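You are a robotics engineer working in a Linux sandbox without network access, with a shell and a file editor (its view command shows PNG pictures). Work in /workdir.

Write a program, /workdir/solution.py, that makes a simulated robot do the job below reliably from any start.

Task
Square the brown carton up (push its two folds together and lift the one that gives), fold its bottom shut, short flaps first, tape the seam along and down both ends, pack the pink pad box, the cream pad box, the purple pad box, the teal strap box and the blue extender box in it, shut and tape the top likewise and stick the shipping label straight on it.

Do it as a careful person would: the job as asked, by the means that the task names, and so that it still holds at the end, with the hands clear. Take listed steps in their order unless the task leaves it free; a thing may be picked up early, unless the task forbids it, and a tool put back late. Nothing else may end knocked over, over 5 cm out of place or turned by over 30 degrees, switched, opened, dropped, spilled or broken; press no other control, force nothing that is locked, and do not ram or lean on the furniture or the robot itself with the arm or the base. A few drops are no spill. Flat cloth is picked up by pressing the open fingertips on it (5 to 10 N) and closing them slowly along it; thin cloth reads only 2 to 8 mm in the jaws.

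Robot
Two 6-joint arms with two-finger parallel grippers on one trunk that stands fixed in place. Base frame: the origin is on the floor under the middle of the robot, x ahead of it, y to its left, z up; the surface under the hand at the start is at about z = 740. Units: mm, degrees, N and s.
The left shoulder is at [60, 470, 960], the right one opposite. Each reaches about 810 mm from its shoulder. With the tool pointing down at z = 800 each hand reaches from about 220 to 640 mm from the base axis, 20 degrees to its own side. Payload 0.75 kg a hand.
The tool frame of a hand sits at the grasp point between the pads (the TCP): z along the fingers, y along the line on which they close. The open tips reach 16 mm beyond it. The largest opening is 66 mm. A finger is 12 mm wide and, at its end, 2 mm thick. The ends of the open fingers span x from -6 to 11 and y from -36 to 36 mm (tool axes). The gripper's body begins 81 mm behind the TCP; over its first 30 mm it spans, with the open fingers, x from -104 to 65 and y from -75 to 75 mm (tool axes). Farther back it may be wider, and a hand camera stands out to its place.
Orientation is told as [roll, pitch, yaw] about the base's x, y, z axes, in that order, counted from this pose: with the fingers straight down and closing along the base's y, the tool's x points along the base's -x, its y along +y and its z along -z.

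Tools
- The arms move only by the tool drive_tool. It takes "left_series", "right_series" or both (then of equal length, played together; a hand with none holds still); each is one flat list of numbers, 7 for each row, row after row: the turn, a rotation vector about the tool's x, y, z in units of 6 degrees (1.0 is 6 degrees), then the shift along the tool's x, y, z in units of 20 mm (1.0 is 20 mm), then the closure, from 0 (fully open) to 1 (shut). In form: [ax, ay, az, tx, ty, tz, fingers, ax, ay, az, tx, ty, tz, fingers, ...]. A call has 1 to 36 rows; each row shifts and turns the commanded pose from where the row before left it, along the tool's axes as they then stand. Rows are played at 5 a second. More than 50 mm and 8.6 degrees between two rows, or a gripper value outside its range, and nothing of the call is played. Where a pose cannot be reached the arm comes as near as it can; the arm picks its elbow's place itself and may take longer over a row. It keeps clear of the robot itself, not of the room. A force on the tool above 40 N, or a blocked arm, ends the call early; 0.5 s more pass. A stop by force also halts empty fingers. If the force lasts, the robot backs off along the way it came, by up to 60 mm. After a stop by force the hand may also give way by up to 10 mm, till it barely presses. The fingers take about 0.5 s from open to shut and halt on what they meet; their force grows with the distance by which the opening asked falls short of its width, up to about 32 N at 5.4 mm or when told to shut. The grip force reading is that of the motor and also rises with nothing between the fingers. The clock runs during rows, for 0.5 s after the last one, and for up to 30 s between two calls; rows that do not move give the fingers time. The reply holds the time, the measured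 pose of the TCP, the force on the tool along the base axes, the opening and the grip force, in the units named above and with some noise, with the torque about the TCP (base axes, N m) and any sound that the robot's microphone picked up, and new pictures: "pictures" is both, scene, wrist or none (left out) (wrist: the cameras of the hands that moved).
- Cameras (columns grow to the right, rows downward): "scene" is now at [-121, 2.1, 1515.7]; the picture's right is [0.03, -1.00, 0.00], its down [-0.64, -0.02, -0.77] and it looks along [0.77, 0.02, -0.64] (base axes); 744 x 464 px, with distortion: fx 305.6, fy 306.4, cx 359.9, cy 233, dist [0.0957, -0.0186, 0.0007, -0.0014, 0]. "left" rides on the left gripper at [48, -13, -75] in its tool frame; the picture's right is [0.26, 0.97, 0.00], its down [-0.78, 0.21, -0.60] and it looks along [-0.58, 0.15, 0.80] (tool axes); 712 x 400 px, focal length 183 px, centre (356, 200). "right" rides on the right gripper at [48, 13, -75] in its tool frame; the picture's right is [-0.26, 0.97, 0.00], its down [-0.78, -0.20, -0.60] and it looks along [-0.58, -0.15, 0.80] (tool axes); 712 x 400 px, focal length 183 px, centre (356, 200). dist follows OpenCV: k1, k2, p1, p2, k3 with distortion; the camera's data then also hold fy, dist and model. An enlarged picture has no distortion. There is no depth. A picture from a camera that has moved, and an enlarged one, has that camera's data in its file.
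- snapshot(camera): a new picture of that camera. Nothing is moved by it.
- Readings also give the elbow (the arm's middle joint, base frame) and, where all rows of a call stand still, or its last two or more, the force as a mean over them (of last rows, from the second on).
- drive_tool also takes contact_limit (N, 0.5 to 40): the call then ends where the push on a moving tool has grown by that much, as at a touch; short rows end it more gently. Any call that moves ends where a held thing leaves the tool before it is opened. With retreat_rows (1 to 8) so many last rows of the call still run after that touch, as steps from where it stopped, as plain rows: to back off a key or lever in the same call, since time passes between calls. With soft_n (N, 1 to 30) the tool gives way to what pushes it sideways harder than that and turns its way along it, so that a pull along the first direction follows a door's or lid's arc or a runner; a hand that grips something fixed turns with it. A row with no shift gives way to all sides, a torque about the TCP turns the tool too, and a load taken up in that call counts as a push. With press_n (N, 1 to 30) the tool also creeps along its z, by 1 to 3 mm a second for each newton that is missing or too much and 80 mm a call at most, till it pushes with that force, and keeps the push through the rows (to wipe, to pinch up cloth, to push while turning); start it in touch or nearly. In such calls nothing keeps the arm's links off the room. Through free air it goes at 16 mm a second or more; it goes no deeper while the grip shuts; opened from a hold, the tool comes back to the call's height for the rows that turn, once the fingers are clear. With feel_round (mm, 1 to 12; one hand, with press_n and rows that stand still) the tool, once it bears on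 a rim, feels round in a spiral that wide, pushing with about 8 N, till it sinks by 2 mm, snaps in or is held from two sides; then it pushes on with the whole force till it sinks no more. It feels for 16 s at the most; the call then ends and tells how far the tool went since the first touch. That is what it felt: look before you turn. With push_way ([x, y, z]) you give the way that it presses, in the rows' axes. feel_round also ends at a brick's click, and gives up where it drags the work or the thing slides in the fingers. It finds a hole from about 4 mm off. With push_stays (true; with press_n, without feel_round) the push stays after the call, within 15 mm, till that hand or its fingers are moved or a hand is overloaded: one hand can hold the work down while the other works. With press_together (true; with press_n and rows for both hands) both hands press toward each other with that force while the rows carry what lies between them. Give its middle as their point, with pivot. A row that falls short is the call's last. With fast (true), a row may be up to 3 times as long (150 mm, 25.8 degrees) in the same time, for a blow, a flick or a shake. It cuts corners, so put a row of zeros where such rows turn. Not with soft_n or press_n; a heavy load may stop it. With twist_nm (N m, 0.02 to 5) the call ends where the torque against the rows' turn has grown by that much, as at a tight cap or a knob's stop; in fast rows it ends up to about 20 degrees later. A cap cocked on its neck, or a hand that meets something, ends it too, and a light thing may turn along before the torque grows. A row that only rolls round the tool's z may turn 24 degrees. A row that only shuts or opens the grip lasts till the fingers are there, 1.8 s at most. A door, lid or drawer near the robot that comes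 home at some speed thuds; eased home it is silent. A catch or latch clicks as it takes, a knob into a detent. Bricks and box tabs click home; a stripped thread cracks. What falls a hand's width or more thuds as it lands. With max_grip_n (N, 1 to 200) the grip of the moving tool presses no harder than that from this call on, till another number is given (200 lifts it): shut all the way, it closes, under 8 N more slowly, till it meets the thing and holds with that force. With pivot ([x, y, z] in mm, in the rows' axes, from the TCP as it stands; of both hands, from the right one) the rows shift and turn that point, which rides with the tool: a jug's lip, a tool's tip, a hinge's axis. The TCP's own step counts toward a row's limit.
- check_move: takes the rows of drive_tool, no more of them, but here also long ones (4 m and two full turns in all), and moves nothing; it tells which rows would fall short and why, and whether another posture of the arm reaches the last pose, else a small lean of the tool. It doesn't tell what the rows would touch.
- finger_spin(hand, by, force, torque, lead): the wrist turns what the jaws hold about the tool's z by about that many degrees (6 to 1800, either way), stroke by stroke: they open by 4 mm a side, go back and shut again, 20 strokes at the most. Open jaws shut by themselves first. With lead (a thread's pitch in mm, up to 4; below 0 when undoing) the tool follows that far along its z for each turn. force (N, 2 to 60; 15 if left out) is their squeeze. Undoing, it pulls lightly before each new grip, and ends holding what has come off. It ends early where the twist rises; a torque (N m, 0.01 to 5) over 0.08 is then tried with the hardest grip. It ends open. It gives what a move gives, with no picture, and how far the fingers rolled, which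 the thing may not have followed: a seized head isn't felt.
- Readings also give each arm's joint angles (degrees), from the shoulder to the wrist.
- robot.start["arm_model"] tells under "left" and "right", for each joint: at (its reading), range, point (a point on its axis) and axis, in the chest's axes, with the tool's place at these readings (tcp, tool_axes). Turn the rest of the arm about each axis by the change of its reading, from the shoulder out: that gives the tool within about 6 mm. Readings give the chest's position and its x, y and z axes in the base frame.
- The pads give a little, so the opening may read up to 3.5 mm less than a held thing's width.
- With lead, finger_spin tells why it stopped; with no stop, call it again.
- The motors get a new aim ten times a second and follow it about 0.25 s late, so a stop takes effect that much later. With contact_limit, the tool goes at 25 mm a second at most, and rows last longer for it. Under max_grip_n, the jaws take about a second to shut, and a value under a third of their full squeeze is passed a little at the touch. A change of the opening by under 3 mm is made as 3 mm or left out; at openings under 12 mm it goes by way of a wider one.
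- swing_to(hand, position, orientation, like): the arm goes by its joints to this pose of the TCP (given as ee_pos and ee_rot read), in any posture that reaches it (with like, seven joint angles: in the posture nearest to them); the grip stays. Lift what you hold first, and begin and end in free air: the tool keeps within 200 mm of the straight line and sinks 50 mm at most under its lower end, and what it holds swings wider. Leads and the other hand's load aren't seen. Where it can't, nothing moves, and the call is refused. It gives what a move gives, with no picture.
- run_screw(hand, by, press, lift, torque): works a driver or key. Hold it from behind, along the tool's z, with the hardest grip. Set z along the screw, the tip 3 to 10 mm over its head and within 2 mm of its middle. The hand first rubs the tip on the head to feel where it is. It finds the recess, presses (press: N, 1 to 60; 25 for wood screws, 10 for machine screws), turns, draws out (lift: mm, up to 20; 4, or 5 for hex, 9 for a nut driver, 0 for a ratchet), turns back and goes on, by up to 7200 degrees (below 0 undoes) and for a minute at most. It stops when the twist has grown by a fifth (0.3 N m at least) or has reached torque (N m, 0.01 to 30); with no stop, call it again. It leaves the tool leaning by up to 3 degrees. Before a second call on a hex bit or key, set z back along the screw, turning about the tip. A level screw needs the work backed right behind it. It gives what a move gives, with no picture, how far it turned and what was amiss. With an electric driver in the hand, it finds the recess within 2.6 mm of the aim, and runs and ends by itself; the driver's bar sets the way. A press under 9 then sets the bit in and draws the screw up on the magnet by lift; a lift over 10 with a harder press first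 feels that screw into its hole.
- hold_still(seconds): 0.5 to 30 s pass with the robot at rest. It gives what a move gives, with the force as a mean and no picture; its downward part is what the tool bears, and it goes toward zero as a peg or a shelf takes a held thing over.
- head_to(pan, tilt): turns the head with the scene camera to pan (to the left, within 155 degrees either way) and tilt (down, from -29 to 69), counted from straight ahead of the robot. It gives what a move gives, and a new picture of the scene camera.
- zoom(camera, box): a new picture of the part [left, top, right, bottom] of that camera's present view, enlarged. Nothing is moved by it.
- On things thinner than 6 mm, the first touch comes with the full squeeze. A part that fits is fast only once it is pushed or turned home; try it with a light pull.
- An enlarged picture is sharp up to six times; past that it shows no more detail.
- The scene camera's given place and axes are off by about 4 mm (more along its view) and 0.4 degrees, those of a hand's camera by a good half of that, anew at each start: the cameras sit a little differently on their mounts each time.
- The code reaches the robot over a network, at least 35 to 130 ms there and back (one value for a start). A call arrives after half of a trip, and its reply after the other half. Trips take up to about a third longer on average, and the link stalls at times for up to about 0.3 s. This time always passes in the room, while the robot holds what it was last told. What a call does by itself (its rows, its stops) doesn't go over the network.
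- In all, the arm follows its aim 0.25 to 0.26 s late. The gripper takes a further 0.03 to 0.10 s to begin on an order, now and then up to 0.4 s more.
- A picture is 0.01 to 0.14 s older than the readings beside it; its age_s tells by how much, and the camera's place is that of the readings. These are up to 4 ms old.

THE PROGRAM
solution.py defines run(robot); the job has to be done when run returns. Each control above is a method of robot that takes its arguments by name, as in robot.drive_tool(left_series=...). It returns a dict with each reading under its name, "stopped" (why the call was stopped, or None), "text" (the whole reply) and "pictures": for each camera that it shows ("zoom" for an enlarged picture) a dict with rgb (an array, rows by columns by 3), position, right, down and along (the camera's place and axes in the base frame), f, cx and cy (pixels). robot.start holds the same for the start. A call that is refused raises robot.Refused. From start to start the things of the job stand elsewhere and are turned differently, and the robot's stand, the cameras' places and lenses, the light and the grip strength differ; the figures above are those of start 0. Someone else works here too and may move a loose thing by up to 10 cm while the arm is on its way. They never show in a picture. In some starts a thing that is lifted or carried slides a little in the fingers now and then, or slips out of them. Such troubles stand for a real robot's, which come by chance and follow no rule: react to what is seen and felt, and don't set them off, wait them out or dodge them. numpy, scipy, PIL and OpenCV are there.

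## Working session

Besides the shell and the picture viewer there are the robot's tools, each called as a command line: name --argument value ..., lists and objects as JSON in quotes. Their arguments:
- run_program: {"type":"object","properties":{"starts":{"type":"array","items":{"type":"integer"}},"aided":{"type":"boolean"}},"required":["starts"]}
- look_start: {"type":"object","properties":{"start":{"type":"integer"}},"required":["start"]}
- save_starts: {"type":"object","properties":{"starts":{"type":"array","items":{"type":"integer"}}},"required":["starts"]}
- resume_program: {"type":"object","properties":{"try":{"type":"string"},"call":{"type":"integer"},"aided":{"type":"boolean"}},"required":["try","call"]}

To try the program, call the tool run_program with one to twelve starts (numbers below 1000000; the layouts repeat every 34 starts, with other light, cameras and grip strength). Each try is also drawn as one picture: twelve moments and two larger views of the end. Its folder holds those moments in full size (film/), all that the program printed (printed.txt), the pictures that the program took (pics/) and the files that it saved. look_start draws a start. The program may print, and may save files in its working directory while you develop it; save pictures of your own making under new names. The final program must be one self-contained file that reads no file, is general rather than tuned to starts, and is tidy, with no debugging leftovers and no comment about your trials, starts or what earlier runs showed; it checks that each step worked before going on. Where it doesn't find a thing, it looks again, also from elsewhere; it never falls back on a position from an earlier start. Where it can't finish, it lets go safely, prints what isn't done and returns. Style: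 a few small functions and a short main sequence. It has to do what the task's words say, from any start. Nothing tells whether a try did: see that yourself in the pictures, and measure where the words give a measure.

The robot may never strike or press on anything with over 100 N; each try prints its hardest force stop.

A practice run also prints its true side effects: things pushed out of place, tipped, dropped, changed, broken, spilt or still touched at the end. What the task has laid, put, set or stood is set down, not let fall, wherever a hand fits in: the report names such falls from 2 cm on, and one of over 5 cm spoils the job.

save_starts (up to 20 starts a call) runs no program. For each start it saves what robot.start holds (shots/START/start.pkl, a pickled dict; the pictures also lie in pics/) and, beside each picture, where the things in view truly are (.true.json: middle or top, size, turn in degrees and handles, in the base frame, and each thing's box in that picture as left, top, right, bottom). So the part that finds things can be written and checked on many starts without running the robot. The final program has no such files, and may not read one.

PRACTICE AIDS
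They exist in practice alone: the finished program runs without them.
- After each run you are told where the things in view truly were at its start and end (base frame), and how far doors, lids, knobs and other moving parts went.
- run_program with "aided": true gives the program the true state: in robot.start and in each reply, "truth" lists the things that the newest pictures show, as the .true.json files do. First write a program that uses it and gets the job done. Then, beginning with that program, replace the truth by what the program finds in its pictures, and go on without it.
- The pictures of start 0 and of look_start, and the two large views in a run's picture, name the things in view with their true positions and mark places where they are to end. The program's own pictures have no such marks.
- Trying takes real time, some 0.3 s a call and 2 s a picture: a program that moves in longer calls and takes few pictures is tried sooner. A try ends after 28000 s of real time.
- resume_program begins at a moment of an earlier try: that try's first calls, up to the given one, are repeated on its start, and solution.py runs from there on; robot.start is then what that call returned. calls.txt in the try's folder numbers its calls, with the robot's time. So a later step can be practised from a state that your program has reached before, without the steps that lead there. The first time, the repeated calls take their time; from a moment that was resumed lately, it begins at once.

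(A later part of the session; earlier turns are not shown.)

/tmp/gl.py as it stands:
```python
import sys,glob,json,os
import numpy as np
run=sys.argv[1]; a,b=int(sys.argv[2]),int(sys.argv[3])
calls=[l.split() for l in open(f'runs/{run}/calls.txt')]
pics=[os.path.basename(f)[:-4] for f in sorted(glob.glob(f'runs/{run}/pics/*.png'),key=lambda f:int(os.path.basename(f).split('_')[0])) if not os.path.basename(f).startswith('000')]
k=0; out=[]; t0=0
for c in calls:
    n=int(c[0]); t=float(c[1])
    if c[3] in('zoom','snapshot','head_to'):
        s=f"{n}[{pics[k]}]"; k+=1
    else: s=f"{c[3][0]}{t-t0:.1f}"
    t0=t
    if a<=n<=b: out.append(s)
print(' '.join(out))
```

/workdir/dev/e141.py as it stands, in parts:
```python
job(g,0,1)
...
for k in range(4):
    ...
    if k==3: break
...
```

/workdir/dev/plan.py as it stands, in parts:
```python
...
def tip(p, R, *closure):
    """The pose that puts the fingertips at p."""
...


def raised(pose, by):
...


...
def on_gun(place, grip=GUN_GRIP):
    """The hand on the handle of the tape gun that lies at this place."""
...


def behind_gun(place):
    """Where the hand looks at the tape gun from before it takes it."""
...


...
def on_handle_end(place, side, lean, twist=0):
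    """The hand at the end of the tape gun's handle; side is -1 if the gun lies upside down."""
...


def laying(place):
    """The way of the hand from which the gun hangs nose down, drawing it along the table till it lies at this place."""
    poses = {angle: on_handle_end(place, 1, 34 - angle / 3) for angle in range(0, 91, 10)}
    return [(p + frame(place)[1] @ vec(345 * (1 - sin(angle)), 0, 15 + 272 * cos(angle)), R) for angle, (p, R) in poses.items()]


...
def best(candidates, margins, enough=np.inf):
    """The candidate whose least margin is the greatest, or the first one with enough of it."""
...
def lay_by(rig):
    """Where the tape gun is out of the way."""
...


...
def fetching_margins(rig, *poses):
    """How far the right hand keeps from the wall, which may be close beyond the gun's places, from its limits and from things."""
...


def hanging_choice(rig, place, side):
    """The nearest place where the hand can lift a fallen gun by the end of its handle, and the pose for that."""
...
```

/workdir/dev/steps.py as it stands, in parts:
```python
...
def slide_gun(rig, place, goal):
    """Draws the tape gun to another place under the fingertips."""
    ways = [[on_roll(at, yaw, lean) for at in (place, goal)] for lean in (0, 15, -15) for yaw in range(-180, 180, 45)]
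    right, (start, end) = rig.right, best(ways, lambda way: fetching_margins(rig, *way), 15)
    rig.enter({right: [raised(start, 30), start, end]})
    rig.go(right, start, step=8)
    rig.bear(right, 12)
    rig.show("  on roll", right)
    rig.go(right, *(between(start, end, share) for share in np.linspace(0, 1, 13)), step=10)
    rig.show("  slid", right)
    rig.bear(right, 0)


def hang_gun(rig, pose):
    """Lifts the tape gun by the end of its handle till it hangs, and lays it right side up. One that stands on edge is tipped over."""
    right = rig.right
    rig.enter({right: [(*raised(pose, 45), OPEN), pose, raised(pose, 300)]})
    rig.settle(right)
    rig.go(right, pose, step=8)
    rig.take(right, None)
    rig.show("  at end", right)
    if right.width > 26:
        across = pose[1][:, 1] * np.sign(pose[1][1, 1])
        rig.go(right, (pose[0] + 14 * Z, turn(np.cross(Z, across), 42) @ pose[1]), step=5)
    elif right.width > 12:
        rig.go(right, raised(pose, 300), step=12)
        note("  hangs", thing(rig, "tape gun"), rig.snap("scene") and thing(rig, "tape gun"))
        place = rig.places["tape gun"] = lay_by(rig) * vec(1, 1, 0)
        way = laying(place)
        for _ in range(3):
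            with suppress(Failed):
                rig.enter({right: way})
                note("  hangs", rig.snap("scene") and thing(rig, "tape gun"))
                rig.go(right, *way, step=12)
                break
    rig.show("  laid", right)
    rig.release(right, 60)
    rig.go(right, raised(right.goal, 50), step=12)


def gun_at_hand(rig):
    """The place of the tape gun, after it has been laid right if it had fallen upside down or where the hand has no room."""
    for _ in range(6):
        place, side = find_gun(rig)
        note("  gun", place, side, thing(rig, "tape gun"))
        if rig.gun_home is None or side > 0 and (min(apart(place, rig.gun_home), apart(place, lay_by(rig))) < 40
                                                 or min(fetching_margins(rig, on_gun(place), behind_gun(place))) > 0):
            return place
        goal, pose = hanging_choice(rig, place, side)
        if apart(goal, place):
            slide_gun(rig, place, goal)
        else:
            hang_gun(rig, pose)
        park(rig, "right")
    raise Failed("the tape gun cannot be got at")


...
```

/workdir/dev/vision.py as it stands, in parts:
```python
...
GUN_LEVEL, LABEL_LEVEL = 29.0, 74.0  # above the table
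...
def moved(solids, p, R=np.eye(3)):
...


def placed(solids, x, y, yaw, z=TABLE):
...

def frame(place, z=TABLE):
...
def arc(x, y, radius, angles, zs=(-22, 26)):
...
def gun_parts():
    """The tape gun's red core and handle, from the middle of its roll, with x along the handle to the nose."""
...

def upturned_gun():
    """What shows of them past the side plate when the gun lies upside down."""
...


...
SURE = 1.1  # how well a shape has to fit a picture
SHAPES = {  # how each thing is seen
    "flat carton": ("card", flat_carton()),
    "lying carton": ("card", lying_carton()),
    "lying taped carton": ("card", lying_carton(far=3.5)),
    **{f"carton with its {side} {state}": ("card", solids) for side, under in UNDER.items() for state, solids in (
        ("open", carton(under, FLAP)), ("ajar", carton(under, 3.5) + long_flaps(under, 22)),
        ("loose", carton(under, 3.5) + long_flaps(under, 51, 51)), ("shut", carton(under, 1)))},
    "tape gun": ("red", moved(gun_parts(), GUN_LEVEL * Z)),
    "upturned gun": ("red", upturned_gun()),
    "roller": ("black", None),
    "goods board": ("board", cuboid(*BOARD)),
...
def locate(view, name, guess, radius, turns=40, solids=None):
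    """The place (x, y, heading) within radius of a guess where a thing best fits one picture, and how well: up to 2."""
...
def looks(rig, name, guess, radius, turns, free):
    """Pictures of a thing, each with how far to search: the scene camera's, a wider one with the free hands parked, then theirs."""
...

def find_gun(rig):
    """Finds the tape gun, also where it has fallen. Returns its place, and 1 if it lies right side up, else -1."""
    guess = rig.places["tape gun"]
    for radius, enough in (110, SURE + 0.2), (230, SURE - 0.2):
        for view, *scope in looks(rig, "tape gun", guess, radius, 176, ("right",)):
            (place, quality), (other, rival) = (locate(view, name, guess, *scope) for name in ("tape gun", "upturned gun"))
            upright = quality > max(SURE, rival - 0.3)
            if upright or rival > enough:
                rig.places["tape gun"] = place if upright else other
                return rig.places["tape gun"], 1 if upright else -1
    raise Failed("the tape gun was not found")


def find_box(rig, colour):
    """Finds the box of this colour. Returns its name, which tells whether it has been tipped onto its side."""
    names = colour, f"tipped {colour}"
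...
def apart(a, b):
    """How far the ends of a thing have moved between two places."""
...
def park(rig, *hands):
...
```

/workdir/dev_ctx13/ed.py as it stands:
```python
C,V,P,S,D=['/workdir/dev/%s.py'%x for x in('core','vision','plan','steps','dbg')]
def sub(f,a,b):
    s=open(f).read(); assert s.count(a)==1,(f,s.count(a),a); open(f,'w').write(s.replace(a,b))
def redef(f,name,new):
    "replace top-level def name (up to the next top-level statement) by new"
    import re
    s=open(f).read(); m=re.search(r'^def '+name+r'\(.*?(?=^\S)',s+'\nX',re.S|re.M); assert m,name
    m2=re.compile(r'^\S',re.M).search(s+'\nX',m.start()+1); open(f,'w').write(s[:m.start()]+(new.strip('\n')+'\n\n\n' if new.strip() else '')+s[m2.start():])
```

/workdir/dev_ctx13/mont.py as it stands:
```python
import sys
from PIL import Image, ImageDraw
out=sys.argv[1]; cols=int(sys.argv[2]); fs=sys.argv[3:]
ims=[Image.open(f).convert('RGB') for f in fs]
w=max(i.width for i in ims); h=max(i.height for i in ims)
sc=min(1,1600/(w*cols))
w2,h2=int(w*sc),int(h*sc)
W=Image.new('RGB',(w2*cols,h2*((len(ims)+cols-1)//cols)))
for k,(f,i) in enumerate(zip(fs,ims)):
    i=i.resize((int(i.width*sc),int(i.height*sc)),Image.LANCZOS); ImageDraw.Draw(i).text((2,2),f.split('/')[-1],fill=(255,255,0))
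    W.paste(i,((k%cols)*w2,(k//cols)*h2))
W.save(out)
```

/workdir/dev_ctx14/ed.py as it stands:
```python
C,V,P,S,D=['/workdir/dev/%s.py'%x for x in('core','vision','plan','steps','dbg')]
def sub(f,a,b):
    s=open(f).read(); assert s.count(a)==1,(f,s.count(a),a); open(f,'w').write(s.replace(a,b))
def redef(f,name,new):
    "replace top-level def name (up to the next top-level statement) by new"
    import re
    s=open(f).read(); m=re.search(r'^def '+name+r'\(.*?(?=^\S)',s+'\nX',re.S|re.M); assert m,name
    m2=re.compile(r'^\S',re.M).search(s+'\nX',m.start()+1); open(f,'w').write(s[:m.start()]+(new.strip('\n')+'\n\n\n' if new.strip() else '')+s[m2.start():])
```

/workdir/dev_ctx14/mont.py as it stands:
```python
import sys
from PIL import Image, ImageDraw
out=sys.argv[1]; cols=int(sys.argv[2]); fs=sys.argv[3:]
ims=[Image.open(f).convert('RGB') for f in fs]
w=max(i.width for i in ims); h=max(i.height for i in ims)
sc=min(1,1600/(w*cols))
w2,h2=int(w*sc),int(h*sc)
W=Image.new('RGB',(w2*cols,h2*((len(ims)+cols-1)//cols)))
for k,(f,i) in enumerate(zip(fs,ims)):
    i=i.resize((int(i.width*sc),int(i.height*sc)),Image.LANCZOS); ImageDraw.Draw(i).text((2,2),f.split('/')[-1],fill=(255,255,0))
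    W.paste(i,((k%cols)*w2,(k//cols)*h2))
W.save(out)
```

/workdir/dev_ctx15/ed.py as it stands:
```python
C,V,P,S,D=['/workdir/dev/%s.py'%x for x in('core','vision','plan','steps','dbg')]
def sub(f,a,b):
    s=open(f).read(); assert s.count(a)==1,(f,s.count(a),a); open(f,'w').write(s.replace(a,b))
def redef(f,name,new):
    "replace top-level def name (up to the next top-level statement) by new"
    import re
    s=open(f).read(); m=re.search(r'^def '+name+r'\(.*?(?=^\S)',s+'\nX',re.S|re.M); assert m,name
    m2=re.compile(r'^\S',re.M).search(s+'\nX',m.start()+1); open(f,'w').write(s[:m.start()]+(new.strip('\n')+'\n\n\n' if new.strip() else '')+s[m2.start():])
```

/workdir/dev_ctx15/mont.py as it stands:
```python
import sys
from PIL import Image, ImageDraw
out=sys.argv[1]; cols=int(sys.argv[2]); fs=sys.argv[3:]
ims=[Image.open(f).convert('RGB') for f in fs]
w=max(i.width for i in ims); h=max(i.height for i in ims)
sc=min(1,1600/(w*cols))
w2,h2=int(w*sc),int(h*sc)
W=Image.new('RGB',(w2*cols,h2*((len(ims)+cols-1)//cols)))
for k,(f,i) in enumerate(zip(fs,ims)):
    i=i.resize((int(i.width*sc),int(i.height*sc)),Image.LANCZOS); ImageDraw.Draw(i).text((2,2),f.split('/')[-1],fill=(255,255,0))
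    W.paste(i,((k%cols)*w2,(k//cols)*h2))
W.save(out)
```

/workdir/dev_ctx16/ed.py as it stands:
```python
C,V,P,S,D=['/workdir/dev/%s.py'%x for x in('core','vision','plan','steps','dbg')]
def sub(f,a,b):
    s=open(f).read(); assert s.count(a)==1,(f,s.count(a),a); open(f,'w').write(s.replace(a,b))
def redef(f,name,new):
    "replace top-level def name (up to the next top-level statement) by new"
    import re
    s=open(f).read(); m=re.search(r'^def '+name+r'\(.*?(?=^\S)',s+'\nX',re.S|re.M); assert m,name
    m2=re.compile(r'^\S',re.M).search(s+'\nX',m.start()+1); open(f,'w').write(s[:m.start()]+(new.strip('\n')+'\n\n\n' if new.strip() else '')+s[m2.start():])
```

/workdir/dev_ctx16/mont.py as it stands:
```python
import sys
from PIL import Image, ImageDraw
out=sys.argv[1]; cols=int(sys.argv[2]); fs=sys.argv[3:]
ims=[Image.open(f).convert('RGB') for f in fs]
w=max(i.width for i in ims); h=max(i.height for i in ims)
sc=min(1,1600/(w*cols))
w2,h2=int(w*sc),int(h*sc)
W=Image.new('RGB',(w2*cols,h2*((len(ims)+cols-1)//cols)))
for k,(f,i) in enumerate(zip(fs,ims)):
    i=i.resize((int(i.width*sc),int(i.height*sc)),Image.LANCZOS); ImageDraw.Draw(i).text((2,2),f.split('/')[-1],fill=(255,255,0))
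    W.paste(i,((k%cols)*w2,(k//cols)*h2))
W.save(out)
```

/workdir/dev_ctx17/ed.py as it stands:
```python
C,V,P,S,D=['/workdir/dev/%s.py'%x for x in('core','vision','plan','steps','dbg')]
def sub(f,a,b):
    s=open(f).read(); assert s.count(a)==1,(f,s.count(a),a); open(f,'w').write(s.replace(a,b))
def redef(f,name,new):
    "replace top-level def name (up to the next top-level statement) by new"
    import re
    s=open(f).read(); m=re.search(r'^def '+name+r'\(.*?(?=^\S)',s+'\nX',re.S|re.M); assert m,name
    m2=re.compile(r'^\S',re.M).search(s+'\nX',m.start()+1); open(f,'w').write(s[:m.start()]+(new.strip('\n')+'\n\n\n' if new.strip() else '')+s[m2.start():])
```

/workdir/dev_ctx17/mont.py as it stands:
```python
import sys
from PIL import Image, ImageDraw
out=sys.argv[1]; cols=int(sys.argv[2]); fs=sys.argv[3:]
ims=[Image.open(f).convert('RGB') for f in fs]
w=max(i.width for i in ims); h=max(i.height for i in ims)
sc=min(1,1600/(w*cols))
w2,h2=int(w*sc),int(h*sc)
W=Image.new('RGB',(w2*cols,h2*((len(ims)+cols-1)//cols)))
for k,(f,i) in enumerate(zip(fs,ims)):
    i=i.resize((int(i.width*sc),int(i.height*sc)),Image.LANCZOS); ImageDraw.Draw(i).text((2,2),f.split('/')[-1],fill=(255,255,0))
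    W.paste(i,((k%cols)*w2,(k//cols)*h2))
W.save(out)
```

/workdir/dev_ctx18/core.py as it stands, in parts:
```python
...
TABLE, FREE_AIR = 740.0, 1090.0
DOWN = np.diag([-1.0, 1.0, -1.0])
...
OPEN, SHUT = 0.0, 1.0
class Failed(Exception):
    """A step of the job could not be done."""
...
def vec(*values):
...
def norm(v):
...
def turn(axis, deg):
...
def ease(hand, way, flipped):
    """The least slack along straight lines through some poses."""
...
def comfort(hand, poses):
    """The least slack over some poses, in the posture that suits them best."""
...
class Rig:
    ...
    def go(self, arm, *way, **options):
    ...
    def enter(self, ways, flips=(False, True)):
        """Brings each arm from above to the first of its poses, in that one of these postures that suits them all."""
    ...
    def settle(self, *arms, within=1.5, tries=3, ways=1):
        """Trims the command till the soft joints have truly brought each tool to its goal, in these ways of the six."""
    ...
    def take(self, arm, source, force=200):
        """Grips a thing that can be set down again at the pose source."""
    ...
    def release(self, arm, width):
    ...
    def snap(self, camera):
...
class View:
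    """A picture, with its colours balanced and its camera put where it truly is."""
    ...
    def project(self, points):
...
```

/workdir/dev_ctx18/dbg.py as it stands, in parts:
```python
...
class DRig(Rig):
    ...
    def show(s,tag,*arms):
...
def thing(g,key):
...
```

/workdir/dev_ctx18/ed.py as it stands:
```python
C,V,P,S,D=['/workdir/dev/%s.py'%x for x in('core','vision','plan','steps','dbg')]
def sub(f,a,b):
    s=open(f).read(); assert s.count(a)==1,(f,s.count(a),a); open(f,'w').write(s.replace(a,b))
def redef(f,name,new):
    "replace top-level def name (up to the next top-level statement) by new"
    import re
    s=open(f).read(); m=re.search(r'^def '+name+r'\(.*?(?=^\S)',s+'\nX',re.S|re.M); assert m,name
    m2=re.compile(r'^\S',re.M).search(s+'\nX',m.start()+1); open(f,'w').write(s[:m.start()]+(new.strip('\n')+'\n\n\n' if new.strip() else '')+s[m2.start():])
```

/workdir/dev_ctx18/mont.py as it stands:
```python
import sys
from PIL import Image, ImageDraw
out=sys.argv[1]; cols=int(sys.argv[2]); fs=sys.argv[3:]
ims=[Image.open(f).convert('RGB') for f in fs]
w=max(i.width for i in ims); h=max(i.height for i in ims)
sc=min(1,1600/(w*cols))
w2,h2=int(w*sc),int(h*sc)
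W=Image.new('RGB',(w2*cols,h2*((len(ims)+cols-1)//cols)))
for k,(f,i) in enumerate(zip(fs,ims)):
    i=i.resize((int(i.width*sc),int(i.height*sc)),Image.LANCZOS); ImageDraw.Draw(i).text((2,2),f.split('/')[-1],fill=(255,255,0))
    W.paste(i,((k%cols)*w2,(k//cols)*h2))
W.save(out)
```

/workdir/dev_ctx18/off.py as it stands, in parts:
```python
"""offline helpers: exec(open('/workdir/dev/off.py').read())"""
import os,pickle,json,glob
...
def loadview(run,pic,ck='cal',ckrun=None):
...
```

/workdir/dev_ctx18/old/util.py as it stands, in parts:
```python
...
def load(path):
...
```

```bash
cd /workdir; f(){ awk -F'[][]' -v a=$2 -v b=$3 '$2>=a && $2<=b' runs/114_start$1/log.txt | grep -v "locate" | sed 's/\.0//g; s/array//g; s/  */ /g; s/(the readings.*//' | cut -c1-170; }; f 165 174 195; echo; f 172 210 273; echo; f 168 68 79; python3 /tmp/gl.py 114_start165 182 196; python3 /tmp/gl.py 114_start172 210 240;  python3 /tmp/gl.py 114_start168 66 80
```

```text
[174] gun [ 375. -507.2 -41.5] -1 [341, -475, 767] yaw -42 tilt 176
[174] best 23 (([ 375. , -507.2, -41.5]), (([ 273.2, -380.8, 763. ]), ([[ 0.7
[182] at end R p[ 274.7 -381. 762.5] e[ 1.6 -0.1 -0.5] er[ 0. -0.2 0.1] F[-1. -1. 6.] w22
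[184] hangs [291, -430, 938] yaw -42 tilt 110 [291, -430, 939] yaw -42 tilt 110
[189] hangs [644, -578, 910] yaw -172 tilt 92
[191] laid R p[ 320.3 -589.4 779.6] e[ 0.3 -2.4 1.6] er[-0.2 -0.1 -0.1] F[-7. 2. 12.] w22
[192] ! drive_tool ['heard: thud, thud']

[210] gun [ 367.5 -561. 69.2] -1 [350, -596, 767] yaw 74 tilt 176
[210] best 14 (([ 367.5, -561. , 69.2]), (([ 285.5, -701. , 763. ]), ([[ 0.3
[218] at end R p[ 289.5 -703. 765.8] e[ 4. -2. 2.8] er[-0.7 -0.6 0.5] F[ 2. -2. 7.] w21.9
[220] hangs [336, -643, 951] yaw 70 tilt 121 [336, -643, 952] yaw 70 tilt 121
[225] hangs [648, -600, 919] yaw -177 tilt 102
[226] ! drive_tool ['stopped in row 5 (right hand): the force on the tool passed its limit at 40 N 
[228] ! swing_to ['stopped (right hand): the force on the tool passed its limit at 40 N 
[229] ! drive_tool ['stopped in row 1 (right hand): the force on the tool passed its limit at 40 N 
[229] laid R p[ 652.5 -623.3 1061.2] e[0. 0. 0.] er[0. 0. 0.] F[-29. 8. -16.] w21.8
[245] gun [ 802.8 -602.9 -105.8] -1 OLD [790, -524, 789] yaw -147 tilt 90
[245] best -7 (([ 762.8, -602.9, -45.8]), (([ 670.6, -469.4, 763. ]), ([[ 0.7
[245] best -7 [(([ 802.8, -602.9, 812. ]), ([[-0.3, -1. , 0. ], [-1. , 0.3
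[251] on roll R p[ 645.6 -577.6 794.4] e[-157.2 25.3 -17.6] er[ 0.5 1. -0.2] F[-31. 5. 8.] w65.6
[252] ! drive_tool ['stopped in row 3 (right hand): the force on the tool passed its limit at 40 N 
[252] FAILED take_gun a move was cut short: stopped in row 3 (right hand): the force on the tool passed its limit at 40 N 
[252] where L p[ 230.4 401.2 1101.7] e[-1.7 0.3 1.8] er[ 0. -0.2 0. ] F[0. 0. 1.] w66 R p[ 646.2 -578.1 796.1] e[0. 0. 0.] er[0. 0. 0.] F[19. -4. 0.] w65.6
[273] gun [ 834. -576.5 -114.5] -1 OLD [840, -507, 789] yaw -144 tilt 90
[273] best -7 (([ 754. , -576.5, -54.5]), (([ 683.1, -430.6, 763. ]), ([[ 0.7
[273] best -7 [(([ 834. , -576.5, 812. ]), ([[-0.4, -0.9, 0. ], [-0.9, 0.4

[68] gun [ 354.2 -510.7 115.5] -1 OLD [442, -717, 769] yaw -64 tilt 0
[68] best 19 (([ 354.2, -470.7, 115.5]), (([ 398.7, -626.7, 763. ]), ([[-0.4
[68] best 34 [(([ 354.2, -510.7, 812. ]), ([[-0.4, 0.9, 0. ], [ 0.9, 0.4
[73] on roll R p[ 349.3 -511.4 806.5] e[-4.8 -0.7 -5.5] er[ 0. 1. -0.2] F[1. 0. 6.] w65.9
[74] slid R p[ 349.4 -471.2 805.6] e[-4.8 -0.5 -6.4] er[-0.1 1.4 0.4] F[ 9. -2. -5.] w65.9
[79] gun [ 353.5 -509.8 115.6] -1 OLD [442, -717, 769] yaw -64 tilt 0
[79] best 19 (([ 353.5, -469.8, 115.6]), (([ 398.2, -625.8, 763. ]), ([[-0.4
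[79] best 34 [(([ 353.5, -509.8, 812. ]), ([[-0.4, 0.9, 0. ], [ 0.9, 0.4
d1.6 d5.6 184[213_scene] d0.8 s1.4 s1.5 d1.2 189[218_scene] d7.8 d2.6 d1.4 d1.5 d2.2 s1.7 196[226_zoom]
210[242_zoom] s1.9 s1.4 d3.1 d1.1 d1.1 d1.0 d1.9 d1.6 d5.7 220[253_scene] d0.9 s1.5 s1.4 d1.3 225[258_scene] d1.5 d1.0 s1.3 d1.1 d1.2 d1.7 s1.7 s1.7 234[267_zoom] 235[268_zoom] s2.5 237[270_right] s2.0 s1.8 s1.3
s1.8 67[077_zoom] 68[078_zoom] s2.0 d2.5 d1.4 d1.0 d1.1 d3.2 d1.0 d1.0 d2.3 s1.6 79[093_zoom] s2.1
```

```bash
cd /workdir; python3 dev/mont.py view/a.png 3 runs/114_start165/pics/213_scene.png runs/114_start165/pics/218_scene.png runs/114_start168/pics/077_zoom.png runs/114_start172/pics/253_scene.png runs/114_start172/pics/258_scene.png runs/114_start172/pics/268_zoom.png; grep -n "locate" runs/114_start168/log.txt | sed -n '/\[68\]/p'
```

```text
27:[68]   locate tape gun scene [ 362.4 -573.9   95.2] score 0.33 match 0.09
28:[68]   locate upturned gun scene [ 354.2 -510.7  115.5] score 0.71 match 0.62
```

View /workdir/view/a.png

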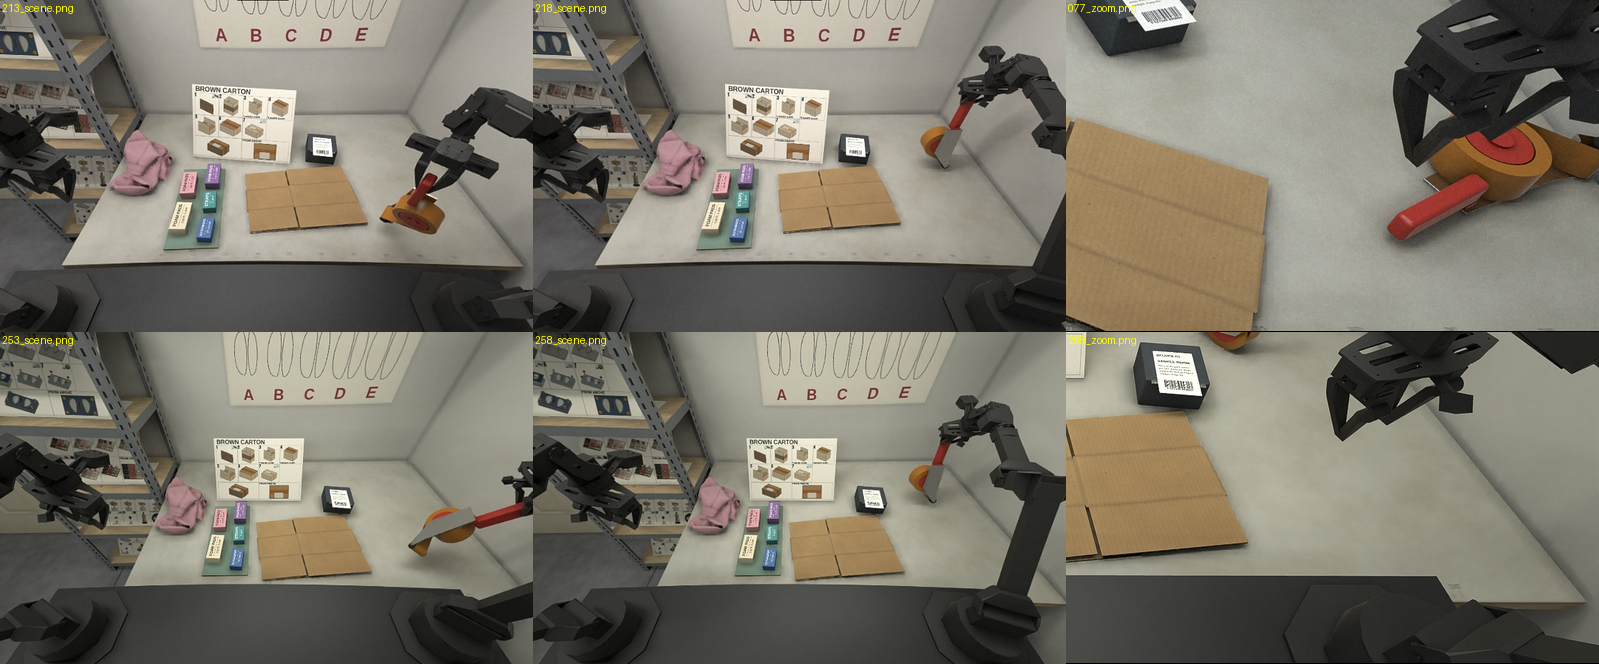

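```bash
cd /workdir; cat > /tmp/ed3.py <<'E'
exec(open('dev/ed.py').read())
redef(V,'upturned_gun','''
def gun_lies():
    """What shows of these parts in each way that the gun can lie on the table. Its side plate hides most of the core."""
    behind_plate = [arc(0, 0, 36, range(30, 151, 15), (-22,)), np.minimum(gun_parts()[1], vec(-75, 0, 15))]
    on_edge = 61 * Z, turn(Y, -7) @ turn(X, 90)
    return {"tape gun": moved(gun_parts(), GUN_LEVEL * Z), "upturned gun": moved(behind_plate, 26 * Z, turn(X, 180)),
            "gun on edge": moved(gun_parts(), *on_edge), "gun on edge, plate first": moved(behind_plate, *on_edge)}
''')
sub(V,'''    "tape gun": ("red", moved(gun_parts(), GUN_LEVEL * Z)),
    "upturned gun": ("red", upturned_gun()),
''','''    **{name: ("red", solids) for name, solids in gun_lies().items()},
''')
redef(V,'find_gun','''
def find_gun(rig):
    """Finds the tape gun, also where it has fallen. Returns its name, which tells how it lies, and its place."""
    guess = rig.places["tape gun"]
    for reach in 110, 260:
        for view, radius, turns in looks(rig, "tape gun", guess, reach, 176, ("right",)):
            found = {name: locate(view, name, guess, radius + 120, turns) for name in gun_lies()}
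            name = max(found, key=lambda name: found[name][1] + 0.12 * (name == "tape gun"))
            place, quality = found[name]
            note("  lies", [round(f[1], 2) for f in found.values()], name, place, thing(rig, "tape gun"))
            if quality > SURE and norm((place - guess)[:2]) < radius - 40:
                rig.places["tape gun"] = place
                return name, place
    raise Failed("the tape gun was not found")
''')
sub(P,'on_handle_end(place, 1, 34 - angle / 3)','on_handle_end(place, 1, np.interp(angle, [20, 70, 90], [55, 15, 5]))')
sub(P,'''def laying(place):''','''def across_gun(place, way, yaw):
    """The way of the shut fingertips across the top of the roll of a gun that stands on edge."""
    top, R = frame(place, TABLE + 88)
    return [tip(top + R @ vec(0, way * y, 0), R @ turn(Z, yaw) @ DOWN, SHUT) for y in (-58, 45)]


def laying(place):''')
redef(S,'hang_gun','''
def tip_gun_over(rig, place):
    """Pushes over a gun that stands on edge; onto its plate, if there is room for that."""
    ways = [across_gun(place, way, yaw) for way in (1, -1) for yaw in range(-180, 180, 45)]
    start, end = best(ways, lambda way: fetching_margins(rig, *way), 5)
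    rig.enter({rig.right: [raised(start, 60), start, end]})
    rig.go(rig.right, start, end, step=8)


def hang_gun(rig, pose):
    """Lifts the tape gun by the end of its handle, so lightly that it swings down, and lays it right side up in its lay-by."""
    right, place = rig.right, lay_by(rig) * vec(1, 1, 0)
    rig.enter({right: [(*raised(pose, 45), OPEN), pose, raised(pose, 300)]})
    rig.settle(right)
    rig.go(right, pose, step=8)
    rig.take(right, None, 20)
    rig.show("  at end", right)
    if right.width < 12:
        raise Failed("the tape gun is not in the hand")
    rig.go(right, raised(pose, 300), step=12)
    note("  hangs", rig.snap("scene") and thing(rig, "tape gun"))
    rig.places["tape gun"] = place
    for _ in range(5):
        with suppress(Failed):
            rig.enter({right: laying(place)})
            note("  hangs", rig.snap("scene") and thing(rig, "tape gun"))
            rig.go(right, *laying(place), step=12)
            break
    rig.show("  laid", right)
    rig.release(right, 60)
    rig.go(right, raised(right.goal, 50), step=12)
''')
redef(S,'gun_at_hand','''
def gun_at_hand(rig):
    """The place of the tape gun, after it has been laid right if it had fallen over or where the hand has no room for it."""
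    for _ in range(6):
        name, place = find_gun(rig)
        usual = rig.gun_home is None or min(apart(place, rig.gun_home), apart(place, lay_by(rig))) < 40
        if name == "tape gun" and (usual or min(fetching_margins(rig, on_gun(place), behind_gun(place))) > 0):
            return place
        if "on edge" in name:
            tip_gun_over(rig, place)
        else:
            goal, pose = hanging_choice(rig, place, 1 if name == "tape gun" else -1)
            slide_gun(rig, place, goal) if apart(goal, place) else hang_gun(rig, pose)
        park(rig, "right")
    raise Failed("the tape gun cannot be got at")
''')
E
python3 /tmp/ed3.py
cat > /tmp/g3.py <<'E'
exec(open('/workdir/dev/off.py').read())
import re
note=lambda *a:None
for y in (-560,-595,-620): print([round(ease('right',laying(vec(480,y,0)),f)) for f in (False,True)])
for s in (168,167,171,172,165):
    run=f'114_start{s}'; log=open(f'runs/{run}/log.txt').read()
    gl=os.popen(f'python3 /tmp/gl.py {run} 0 400').read(); pics={int(a):b for a,b in re.findall(r'(\d+)\[(\d+_zoom)\]',gl)}
    last=None
    for m in re.finditer(r'\[(\d+)\]   gun \[(.*?)\] (-?1) (.*)',log):
        n=int(m[1]); 
        if n not in pics or m[4]==last: continue
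        last=m[4]
        g,j=loadview(run,pics[n],'survey'); v=View(g,'scene',j); guess=vec(*map(float,m[2].split()))
        f={k:locate(v,k,guess,230,176) for k in gun_lies()}; b=max(f,key=lambda k:f[k][1])
        print(s,n,[float(round(x[1],2)) for x in f.values()],f[b][0].round(),m[4].replace('.0',''))
E
python3 /tmp/g3.py
```

```text
[17, 0]
[21, 1]
[23, 1]
168 46 [1.79, 1.38, 0.95, 1.27] [ 477. -536.    8.] [442, -552, 769] yaw 8 tilt 0
168 68 [1.57, 1.32, 0.85, 1.21] [ 465. -743.  296.] OLD [442, -717, 769] yaw -64 tilt 0
167 47 [1.8, 1.33, 1.08, 1.0] [ 498. -366.   -2.] [458, -375, 769] yaw -2 tilt 0
167 75 [1.87, 1.46, 1.03, 1.44] [ 462. -532.   29.] [432, -558, 769] yaw 29 tilt 0
167 90 [1.84, 1.44, 0.94, 1.34] [ 463. -494.   30.] [432, -520, 769] yaw 29 tilt 0
167 110 [1.81, 1.41, 0.91, 1.19] [ 483. -561.    3.] [444, -573, 769] yaw 2 tilt 0
167 134 [0.9, 1.41, 1.1, 1.31] [ 557. -578.   12.] [496, -525, 789] yaw 33 tilt 90
167 151 [1.0, 1.38, 0.86, 1.3] [ 550. -542.   27.] [472, -502, 789] yaw 51 tilt 90
167 166 [1.0, 1.35, 0.85, 1.33] [ 543. -528.   33.] [461, -495, 789] yaw 57 tilt 90
167 182 [0.85, 1.36, 0.83, 1.32] [ 538. -513.   39.] [451, -490, 789] yaw 63 tilt 90
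167 198 [0.8, 1.31, 0.72, 1.28] [ 533. -504.   43.] [445, -487, 789] yaw 67 tilt 90
167 213 [0.8, 1.28, 0.8, 1.31] [ 494. -473.   57.] [433, -483, 789] yaw 74 tilt 90
167 236 [0.82, 1.32, 0.86, 1.31] [ 536. -494.   48.] [446, -485, 789] yaw 72 tilt 90
167 252 [0.81, 1.31, 0.73, 1.29] [ 548. -509.   42.] [459, -490, 789] yaw 66 tilt 90
167 268 [0.94, 1.52, 0.99, 0.98] [ 479. -450.   77.] [454, -489, 767] yaw 82 tilt 176
167 296 [1.79, 1.44, 1.21, 1.17] [ 466. -560.    1.] [426, -570, 769] yaw 0 tilt 0
167 319 [1.72, 1.59, 0.99, 1.21] [ 501. -602.   21.] OLD [467, -624, 769] yaw 20 tilt 0
167 333 [1.75, 1.45, 1.07, 1.18] [ 498. -599.   10.] OLD [460, -614, 769] yaw 10 tilt 0
167 346 [1.78, 1.37, 1.26, 1.16] [ 496. -599.   -3.] OLD [456, -607, 769] yaw -3 tilt 0
167 359 [1.81, 1.36, 1.21, 1.17] [ 496. -564.    2.] OLD [457, -575, 769] yaw 2 tilt 0
171 48 [1.82, 1.36, 1.05, 1.05] [ 477. -364.    3.] [435, -373, 769] yaw 3 tilt 0
171 72 [1.11, 1.69, 1.05, 1.04] [ 540. -503.   -3.] OLD [494, -487, 767] yaw 0 tilt 176
171 112 [1.76, 1.46, 1.2, 1.18] [ 470. -561.    1.] [430, -569, 769] yaw 1 tilt 0
171 129 [1.8, 1.36, 0.96, 1.35] [ 400. -595.    9.] [361, -608, 769] yaw 9 tilt 0
171 144 [1.84, 1.45, 0.91, 1.31] [ 439. -557.   10.] [400, -570, 769] yaw 10 tilt 0
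171 157 [1.82, 1.37, 1.0, 1.21] [ 439. -517.   11.] [400, -531, 769] yaw 10 tilt 0
171 180 [1.16, 1.36, 1.03, 1.32] [ 493. -552.   17.] [409, -507, 789] yaw 38 tilt 90
171 207 [1.12, 1.4, 1.0, 1.39] [ 487. -558.   16.] [421, -505, 789] yaw 37 tilt 90
172 46 [1.83, 1.4, 0.94, 1.33] [ 396. -592.    4.] [368, -603, 769] yaw 4 tilt 0
172 72 [1.53, 0.85, 0.87, 0.87] [ 500. -567.  122.] OLD [536, -591, 769] yaw 122 tilt 0
172 84 [1.35, 0.79, 0.75, 0.76] [ 459. -564.  123.] OLD [496, -589, 769] yaw 123 tilt 0
172 105 [1.8, 1.44, 1.21, 1.26] [ 483. -595.    2.] OLD [455, -604, 769] yaw 2 tilt 0
172 130 [0.89, 1.32, 0.86, 1.28] [ 448. -702.   22.] [380, -653, 789] yaw 49 tilt 90
172 153 [0.91, 1.34, 0.98, 1.34] [ 436. -655.   32.] [365, -619, 789] yaw 57 tilt 90
172 169 [0.75, 1.29, 0.75, 1.31] [ 407. -615.   45.] [356, -611, 789] yaw 62 tilt 90
172 194 [0.84, 1.3, 0.84, 1.27] [ 424. -620.   40.] [346, -597, 789] yaw 66 tilt 90
172 210 [0.89, 1.53, 1.02, 1.01] [ 364. -571.   69.] [350, -596, 767] yaw 74 tilt 176
172 245 [0.62, 1.24, 0.39, 1.1] [ 789. -596. -112.] OLD [790, -524, 789] yaw -147 tilt 90
172 273 [0.61, 0.96, 0.39, 0.89] [ 834. -576. -115.] OLD [840, -507, 789] yaw -144 tilt 90
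165 46 [1.82, 1.38, 1.2, 1.04] [ 497. -467.    1.] [452, -479, 769] yaw 0 tilt 0
165 77 [1.48, 0.8, 0.54, 1.08] [ 542. -535.   79.] OLD [508, -567, 777] yaw 72 tilt 4
165 90 [1.63, 1.39, 0.67, 1.19] [ 540. -454.   78.] OLD [533, -495, 769] yaw 77 tilt 0
165 112 [1.78, 1.44, 1.26, 1.22] [ 487. -564.    0.] [441, -575, 769] yaw 0 tilt 0
165 144 [0.61, 1.02, 1.27, 1.38] [ 364. -533.  -35.] [264, -475, 802] yaw -40 tilt 154
165 159 [0.37, 1.55, 0.92, 0.94] [ 337. -512.  -42.] [303, -476, 767] yaw -42 tilt 175
165 174 [0.37, 1.67, 0.88, 0.8] [ 376. -510.  -42.] [341, -475, 767] yaw -42 tilt 176
```

```bash
cd /workdir; cat > /tmp/g4.py <<'E'
exec(open('/workdir/dev/off.py').read())
import re
note=lambda *a:None
ims=[]
for s,n,guess in ((167,134,(520,-520,33)),(167,198,(470,-470,67)),(171,180,(440,-500,38)),(172,130,(410,-640,49)),(172,194,(370,-580,66)),(172,245,(790,-540,-147))):
    run=f'114_start{s}'
    gl=os.popen(f'python3 /tmp/gl.py {run} 0 400').read(); pics={int(a):b for a,b in re.findall(r'(\d+)\[(\d+_zoom)\]',gl)}
    g,j=loadview(run,pics[n],'survey'); v=View(g,'scene',j)
    nm='gun on edge, plate first'; p,q=locate(v,nm,vec(*guess),230,176); print(p,q)
    im=v.rgb[:,:,::-1].copy()
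    for so in placed(SHAPES[nm][1],*p): cv2.polylines(im,[cv2.convexHull(v.project(so).astype(np.int32))],True,(0,255,0))
    c=v.project(np.vstack(placed(SHAPES[nm][1],*p)).mean(0))[0].astype(int); c=np.clip(c,[230,160],[514,304]); ims.append(im[c[1]-160:c[1]+160,c[0]-230:c[0]+230])
    f=open(f'runs/{run}/at.pkl','rb')
    while True:
        try: r=pickle.load(f)
        except EOFError: break
        if r[0]==n and 'red tape gun' in r[3]: t=r[3]['red tape gun']; print('  ',t['centre'],t['handles'],t['yaw'])
cv2.imwrite('view/a.png',np.vstack([np.hstack(ims[i:i+3]) for i in (0,3)]))
E
python3 /tmp/g4.py
```

```text
[ 568.9 -543.7   18.5] 1.2722858363582241
   [496.0, -525.0, 789.0] [[417.0, -576.0, 772.0]] 33.0
[ 507.1 -482.7   50.7] 1.2911553740501405
   [445.0, -487.0, 789.0] [[408.0, -573.0, 772.0]] 67.0
[ 482.4 -522.9   23.2] 1.2744755744934082
   [409.0, -507.0, 789.0] [[336.0, -564.0, 772.0]] 38.0
[ 429.2 -672.5   30.8] 1.2993777645261664
   [380.0, -653.0, 789.0] [[319.0, -723.0, 772.0]] 49.0
[ 397.2 -597.4   48.1] 1.2390829762633966
   [346.0, -597.0, 789.0] [[308.0, -683.0, 772.0]] 66.0
[ 791.2 -539.7 -144.8] 1.122175367673238
```

View /workdir/view/a.png

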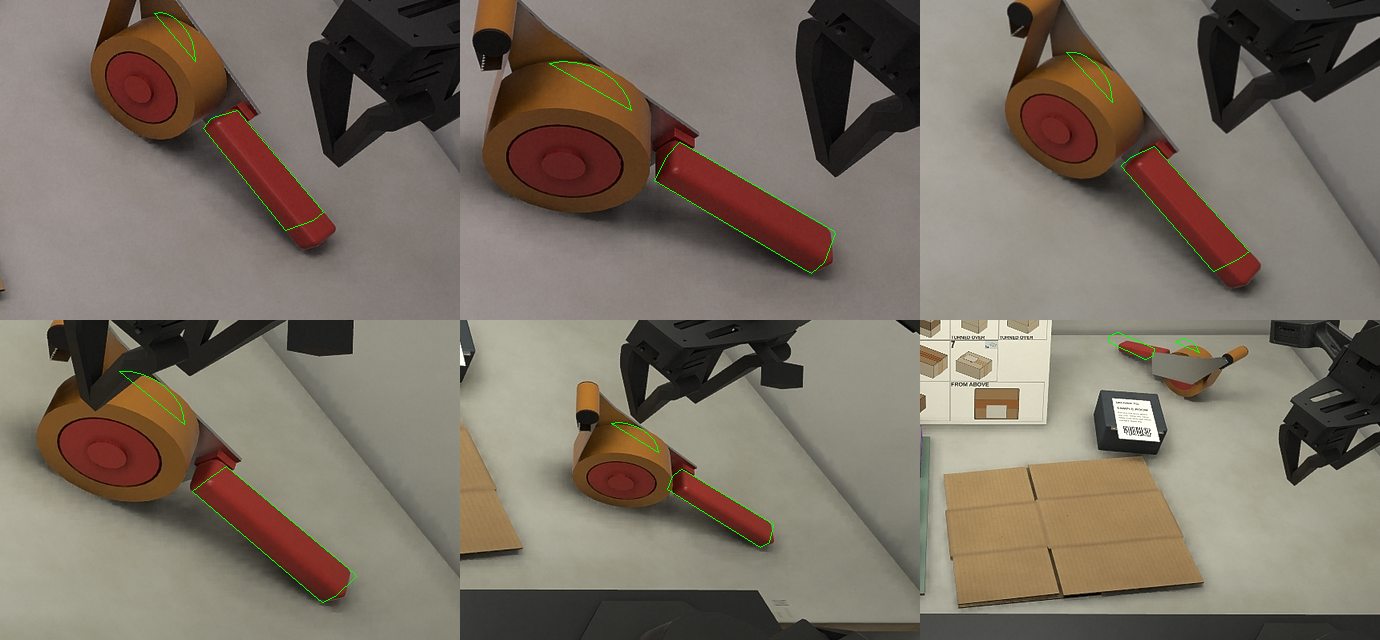

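```bash
cd /workdir; cat > /tmp/ed4.py <<'E'
exec(open('dev/ed.py').read())
sub(V,'on_edge = 61 * Z, turn(Y, -7) @ turn(X, 90)','on_edge = 54 * Z, turn(Y, -22) @ turn(X, -90)')
sub(P,'''    """The way of the shut fingertips across the top of the roll of a gun that stands on edge."""
    top, R = frame(place, TABLE + 88)
    return [tip(top + R @ vec(0, way * y, 0), R @ turn(Z, yaw) @ DOWN, SHUT) for y in (-58, 45)]''','''    """The shut fingertips before and behind the roll of a gun that stands on edge, and over where that will fall."""
    top, R = frame(place, TABLE + 85)
    return [tip(top + R @ vec(0, way * y, 0), R @ turn(Z, yaw) @ DOWN, SHUT) for y in (-58, 40, 120)]''')
sub(S,'''for way in (1, -1) for yaw in range(-180, 180, 45)]
    start, end = best(''','''for way in (-1, 1) for yaw in range(-180, 180, 45)]
    start, end, _ = best(''')
E
python3 /tmp/ed4.py; python3 /tmp/g3.py | grep -E "tilt (90|1..|4)$"; python3 /tmp/g3.py | grep -E "tilt 0$" | awk '{gsub(/[][,]/,""); m=$4; if($5>m)m=$5; if($6>m)m=$6; printf "%.2f ", $3-m}'
```

```text
167 134 [0.9, 1.41, 1.82, 1.09] [ 531. -505.   33.] [496, -525, 789] yaw 33 tilt 90
167 151 [1.0, 1.38, 1.84, 0.83] [ 500. -473.   51.] [472, -502, 789] yaw 51 tilt 90
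167 166 [1.0, 1.35, 1.75, 0.84] [ 485. -464.   58.] [461, -495, 789] yaw 57 tilt 90
167 182 [0.85, 1.36, 1.71, 0.88] [ 472. -457.   63.] [451, -490, 789] yaw 63 tilt 90
167 198 [0.8, 1.31, 1.7, 0.87] [ 463. -452.   68.] [445, -487, 789] yaw 67 tilt 90
167 213 [0.8, 1.28, 1.73, 0.93] [ 448. -447.   74.] [433, -483, 789] yaw 74 tilt 90
167 236 [0.82, 1.32, 1.74, 0.94] [ 462. -449.   72.] [446, -485, 789] yaw 72 tilt 90
167 252 [0.81, 1.31, 1.72, 0.86] [ 479. -455.   67.] [459, -490, 789] yaw 66 tilt 90
167 268 [0.94, 1.52, 0.91, 1.21] [ 479. -450.   77.] [454, -489, 767] yaw 82 tilt 176
171 72 [1.11, 1.69, 0.84, 1.11] [ 540. -503.   -3.] OLD [494, -487, 767] yaw 0 tilt 176
171 180 [1.16, 1.36, 1.81, 1.41] [ 445. -487.   38.] [409, -507, 789] yaw 38 tilt 90
171 207 [1.12, 1.4, 1.84, 0.85] [ 457. -486.   36.] [421, -505, 789] yaw 37 tilt 90
172 130 [0.89, 1.32, 1.74, 0.95] [ 396. -626.   49.] [380, -653, 789] yaw 49 tilt 90
172 153 [0.91, 1.34, 1.81, 1.07] [ 377. -591.   56.] [365, -619, 789] yaw 57 tilt 90
172 169 [0.75, 1.29, 1.73, 0.9] [ 366. -579.   62.] [356, -611, 789] yaw 62 tilt 90
172 194 [0.84, 1.3, 1.75, 1.06] [ 354. -565.   65.] [346, -597, 789] yaw 66 tilt 90
172 210 [0.89, 1.53, 0.92, 1.26] [ 364. -571.   69.] [350, -596, 767] yaw 74 tilt 176
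172 245 [0.62, 1.24, 1.13, 1.72] [ 751. -545. -150.] OLD [790, -524, 789] yaw -147 tilt 90
172 273 [0.61, 0.96, 0.9, 1.64] [ 801. -530. -147.] OLD [840, -507, 789] yaw -144 tilt 90
165 77 [1.48, 0.8, 0.79, 0.84] [ 542. -535.   79.] OLD [508, -567, 777] yaw 72 tilt 4
165 144 [0.61, 1.02, 1.08, 1.06] [ 349. -506.  -31.] [264, -475, 802] yaw -40 tilt 154
165 159 [0.37, 1.55, 0.74, 0.81] [ 337. -512.  -42.] [303, -476, 767] yaw -42 tilt 175
165 174 [0.37, 1.67, 0.73, 0.89] [ 376. -510.  -42.] [341, -475, 767] yaw -42 tilt 176
0.34 0.25 0.47 0.41 0.40 0.38 0.35 0.13 0.29 0.38 0.45 0.46 0.30 0.30 0.34 0.38 0.38 0.63 0.56 0.36 0.44 0.24 0.34 
```

```bash
cd /workdir; cat > /tmp/ed5.py <<'E'
exec(open('dev/ed.py').read())
sub(V,'    for reach in 110, 260:','    for reach, enough in (110, SURE), (260, SURE - 0.15):')
sub(V,'if quality > SURE and norm((place - guess)[:2]) < radius - 40:','if quality > enough and norm((place - guess)[:2]) < radius - 40:')
sub(S,'''            slide_gun(rig, place, goal) if apart(goal, place) else hang_gun(rig, pose)
''','''            if apart(goal, place):
                slide_gun(rig, place, goal)
            else:
                hang_gun(rig, pose)
''')
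sub(S,'''    right, (start, end) = rig.right, best(ways, lambda way: fetching_margins(rig, *way), 15)
''','''    right, (start, end) = rig.right, best(ways, lambda way: fetching_margins(rig, *way), 15)
    if comfort("right", [start]) < 0:
        raise Failed("the tape gun is out of reach")
''')
E
python3 /tmp/ed5.py; python3 dev/build.py e141.py
cat > /tmp/dl.sh <<'E'
r=$1; shift; for s in "$@"; do echo == $s; sed -n '/TAKEN 0/,$p' runs/${r}_start$s/log.txt | grep -E "DROPPED|  lies |at end|TAKEN|FAILED|  hangs|  slid|  !|END" | sed 's/\.0//g; s/array//g; s/  */ /g; s/ OLD .*//; s/ R p\[.*//; s/lies \[[^]]*\]//; s/\(hangs\) \[.*tilt/\1/; s/\] \[[-0-9]*, .*yaw/] y/; s/(right hand).*limit//; s/(the read.*//; s/ C(old).*//; s/\.[0-9]\b//g; s/\. / /g' | cut -c1-85 | awk '{printf "%s | ", $0} /TAKEN|FAILED/ {print ""}' | cut -c1-700; echo; done
E
```

```text
(no output)
```

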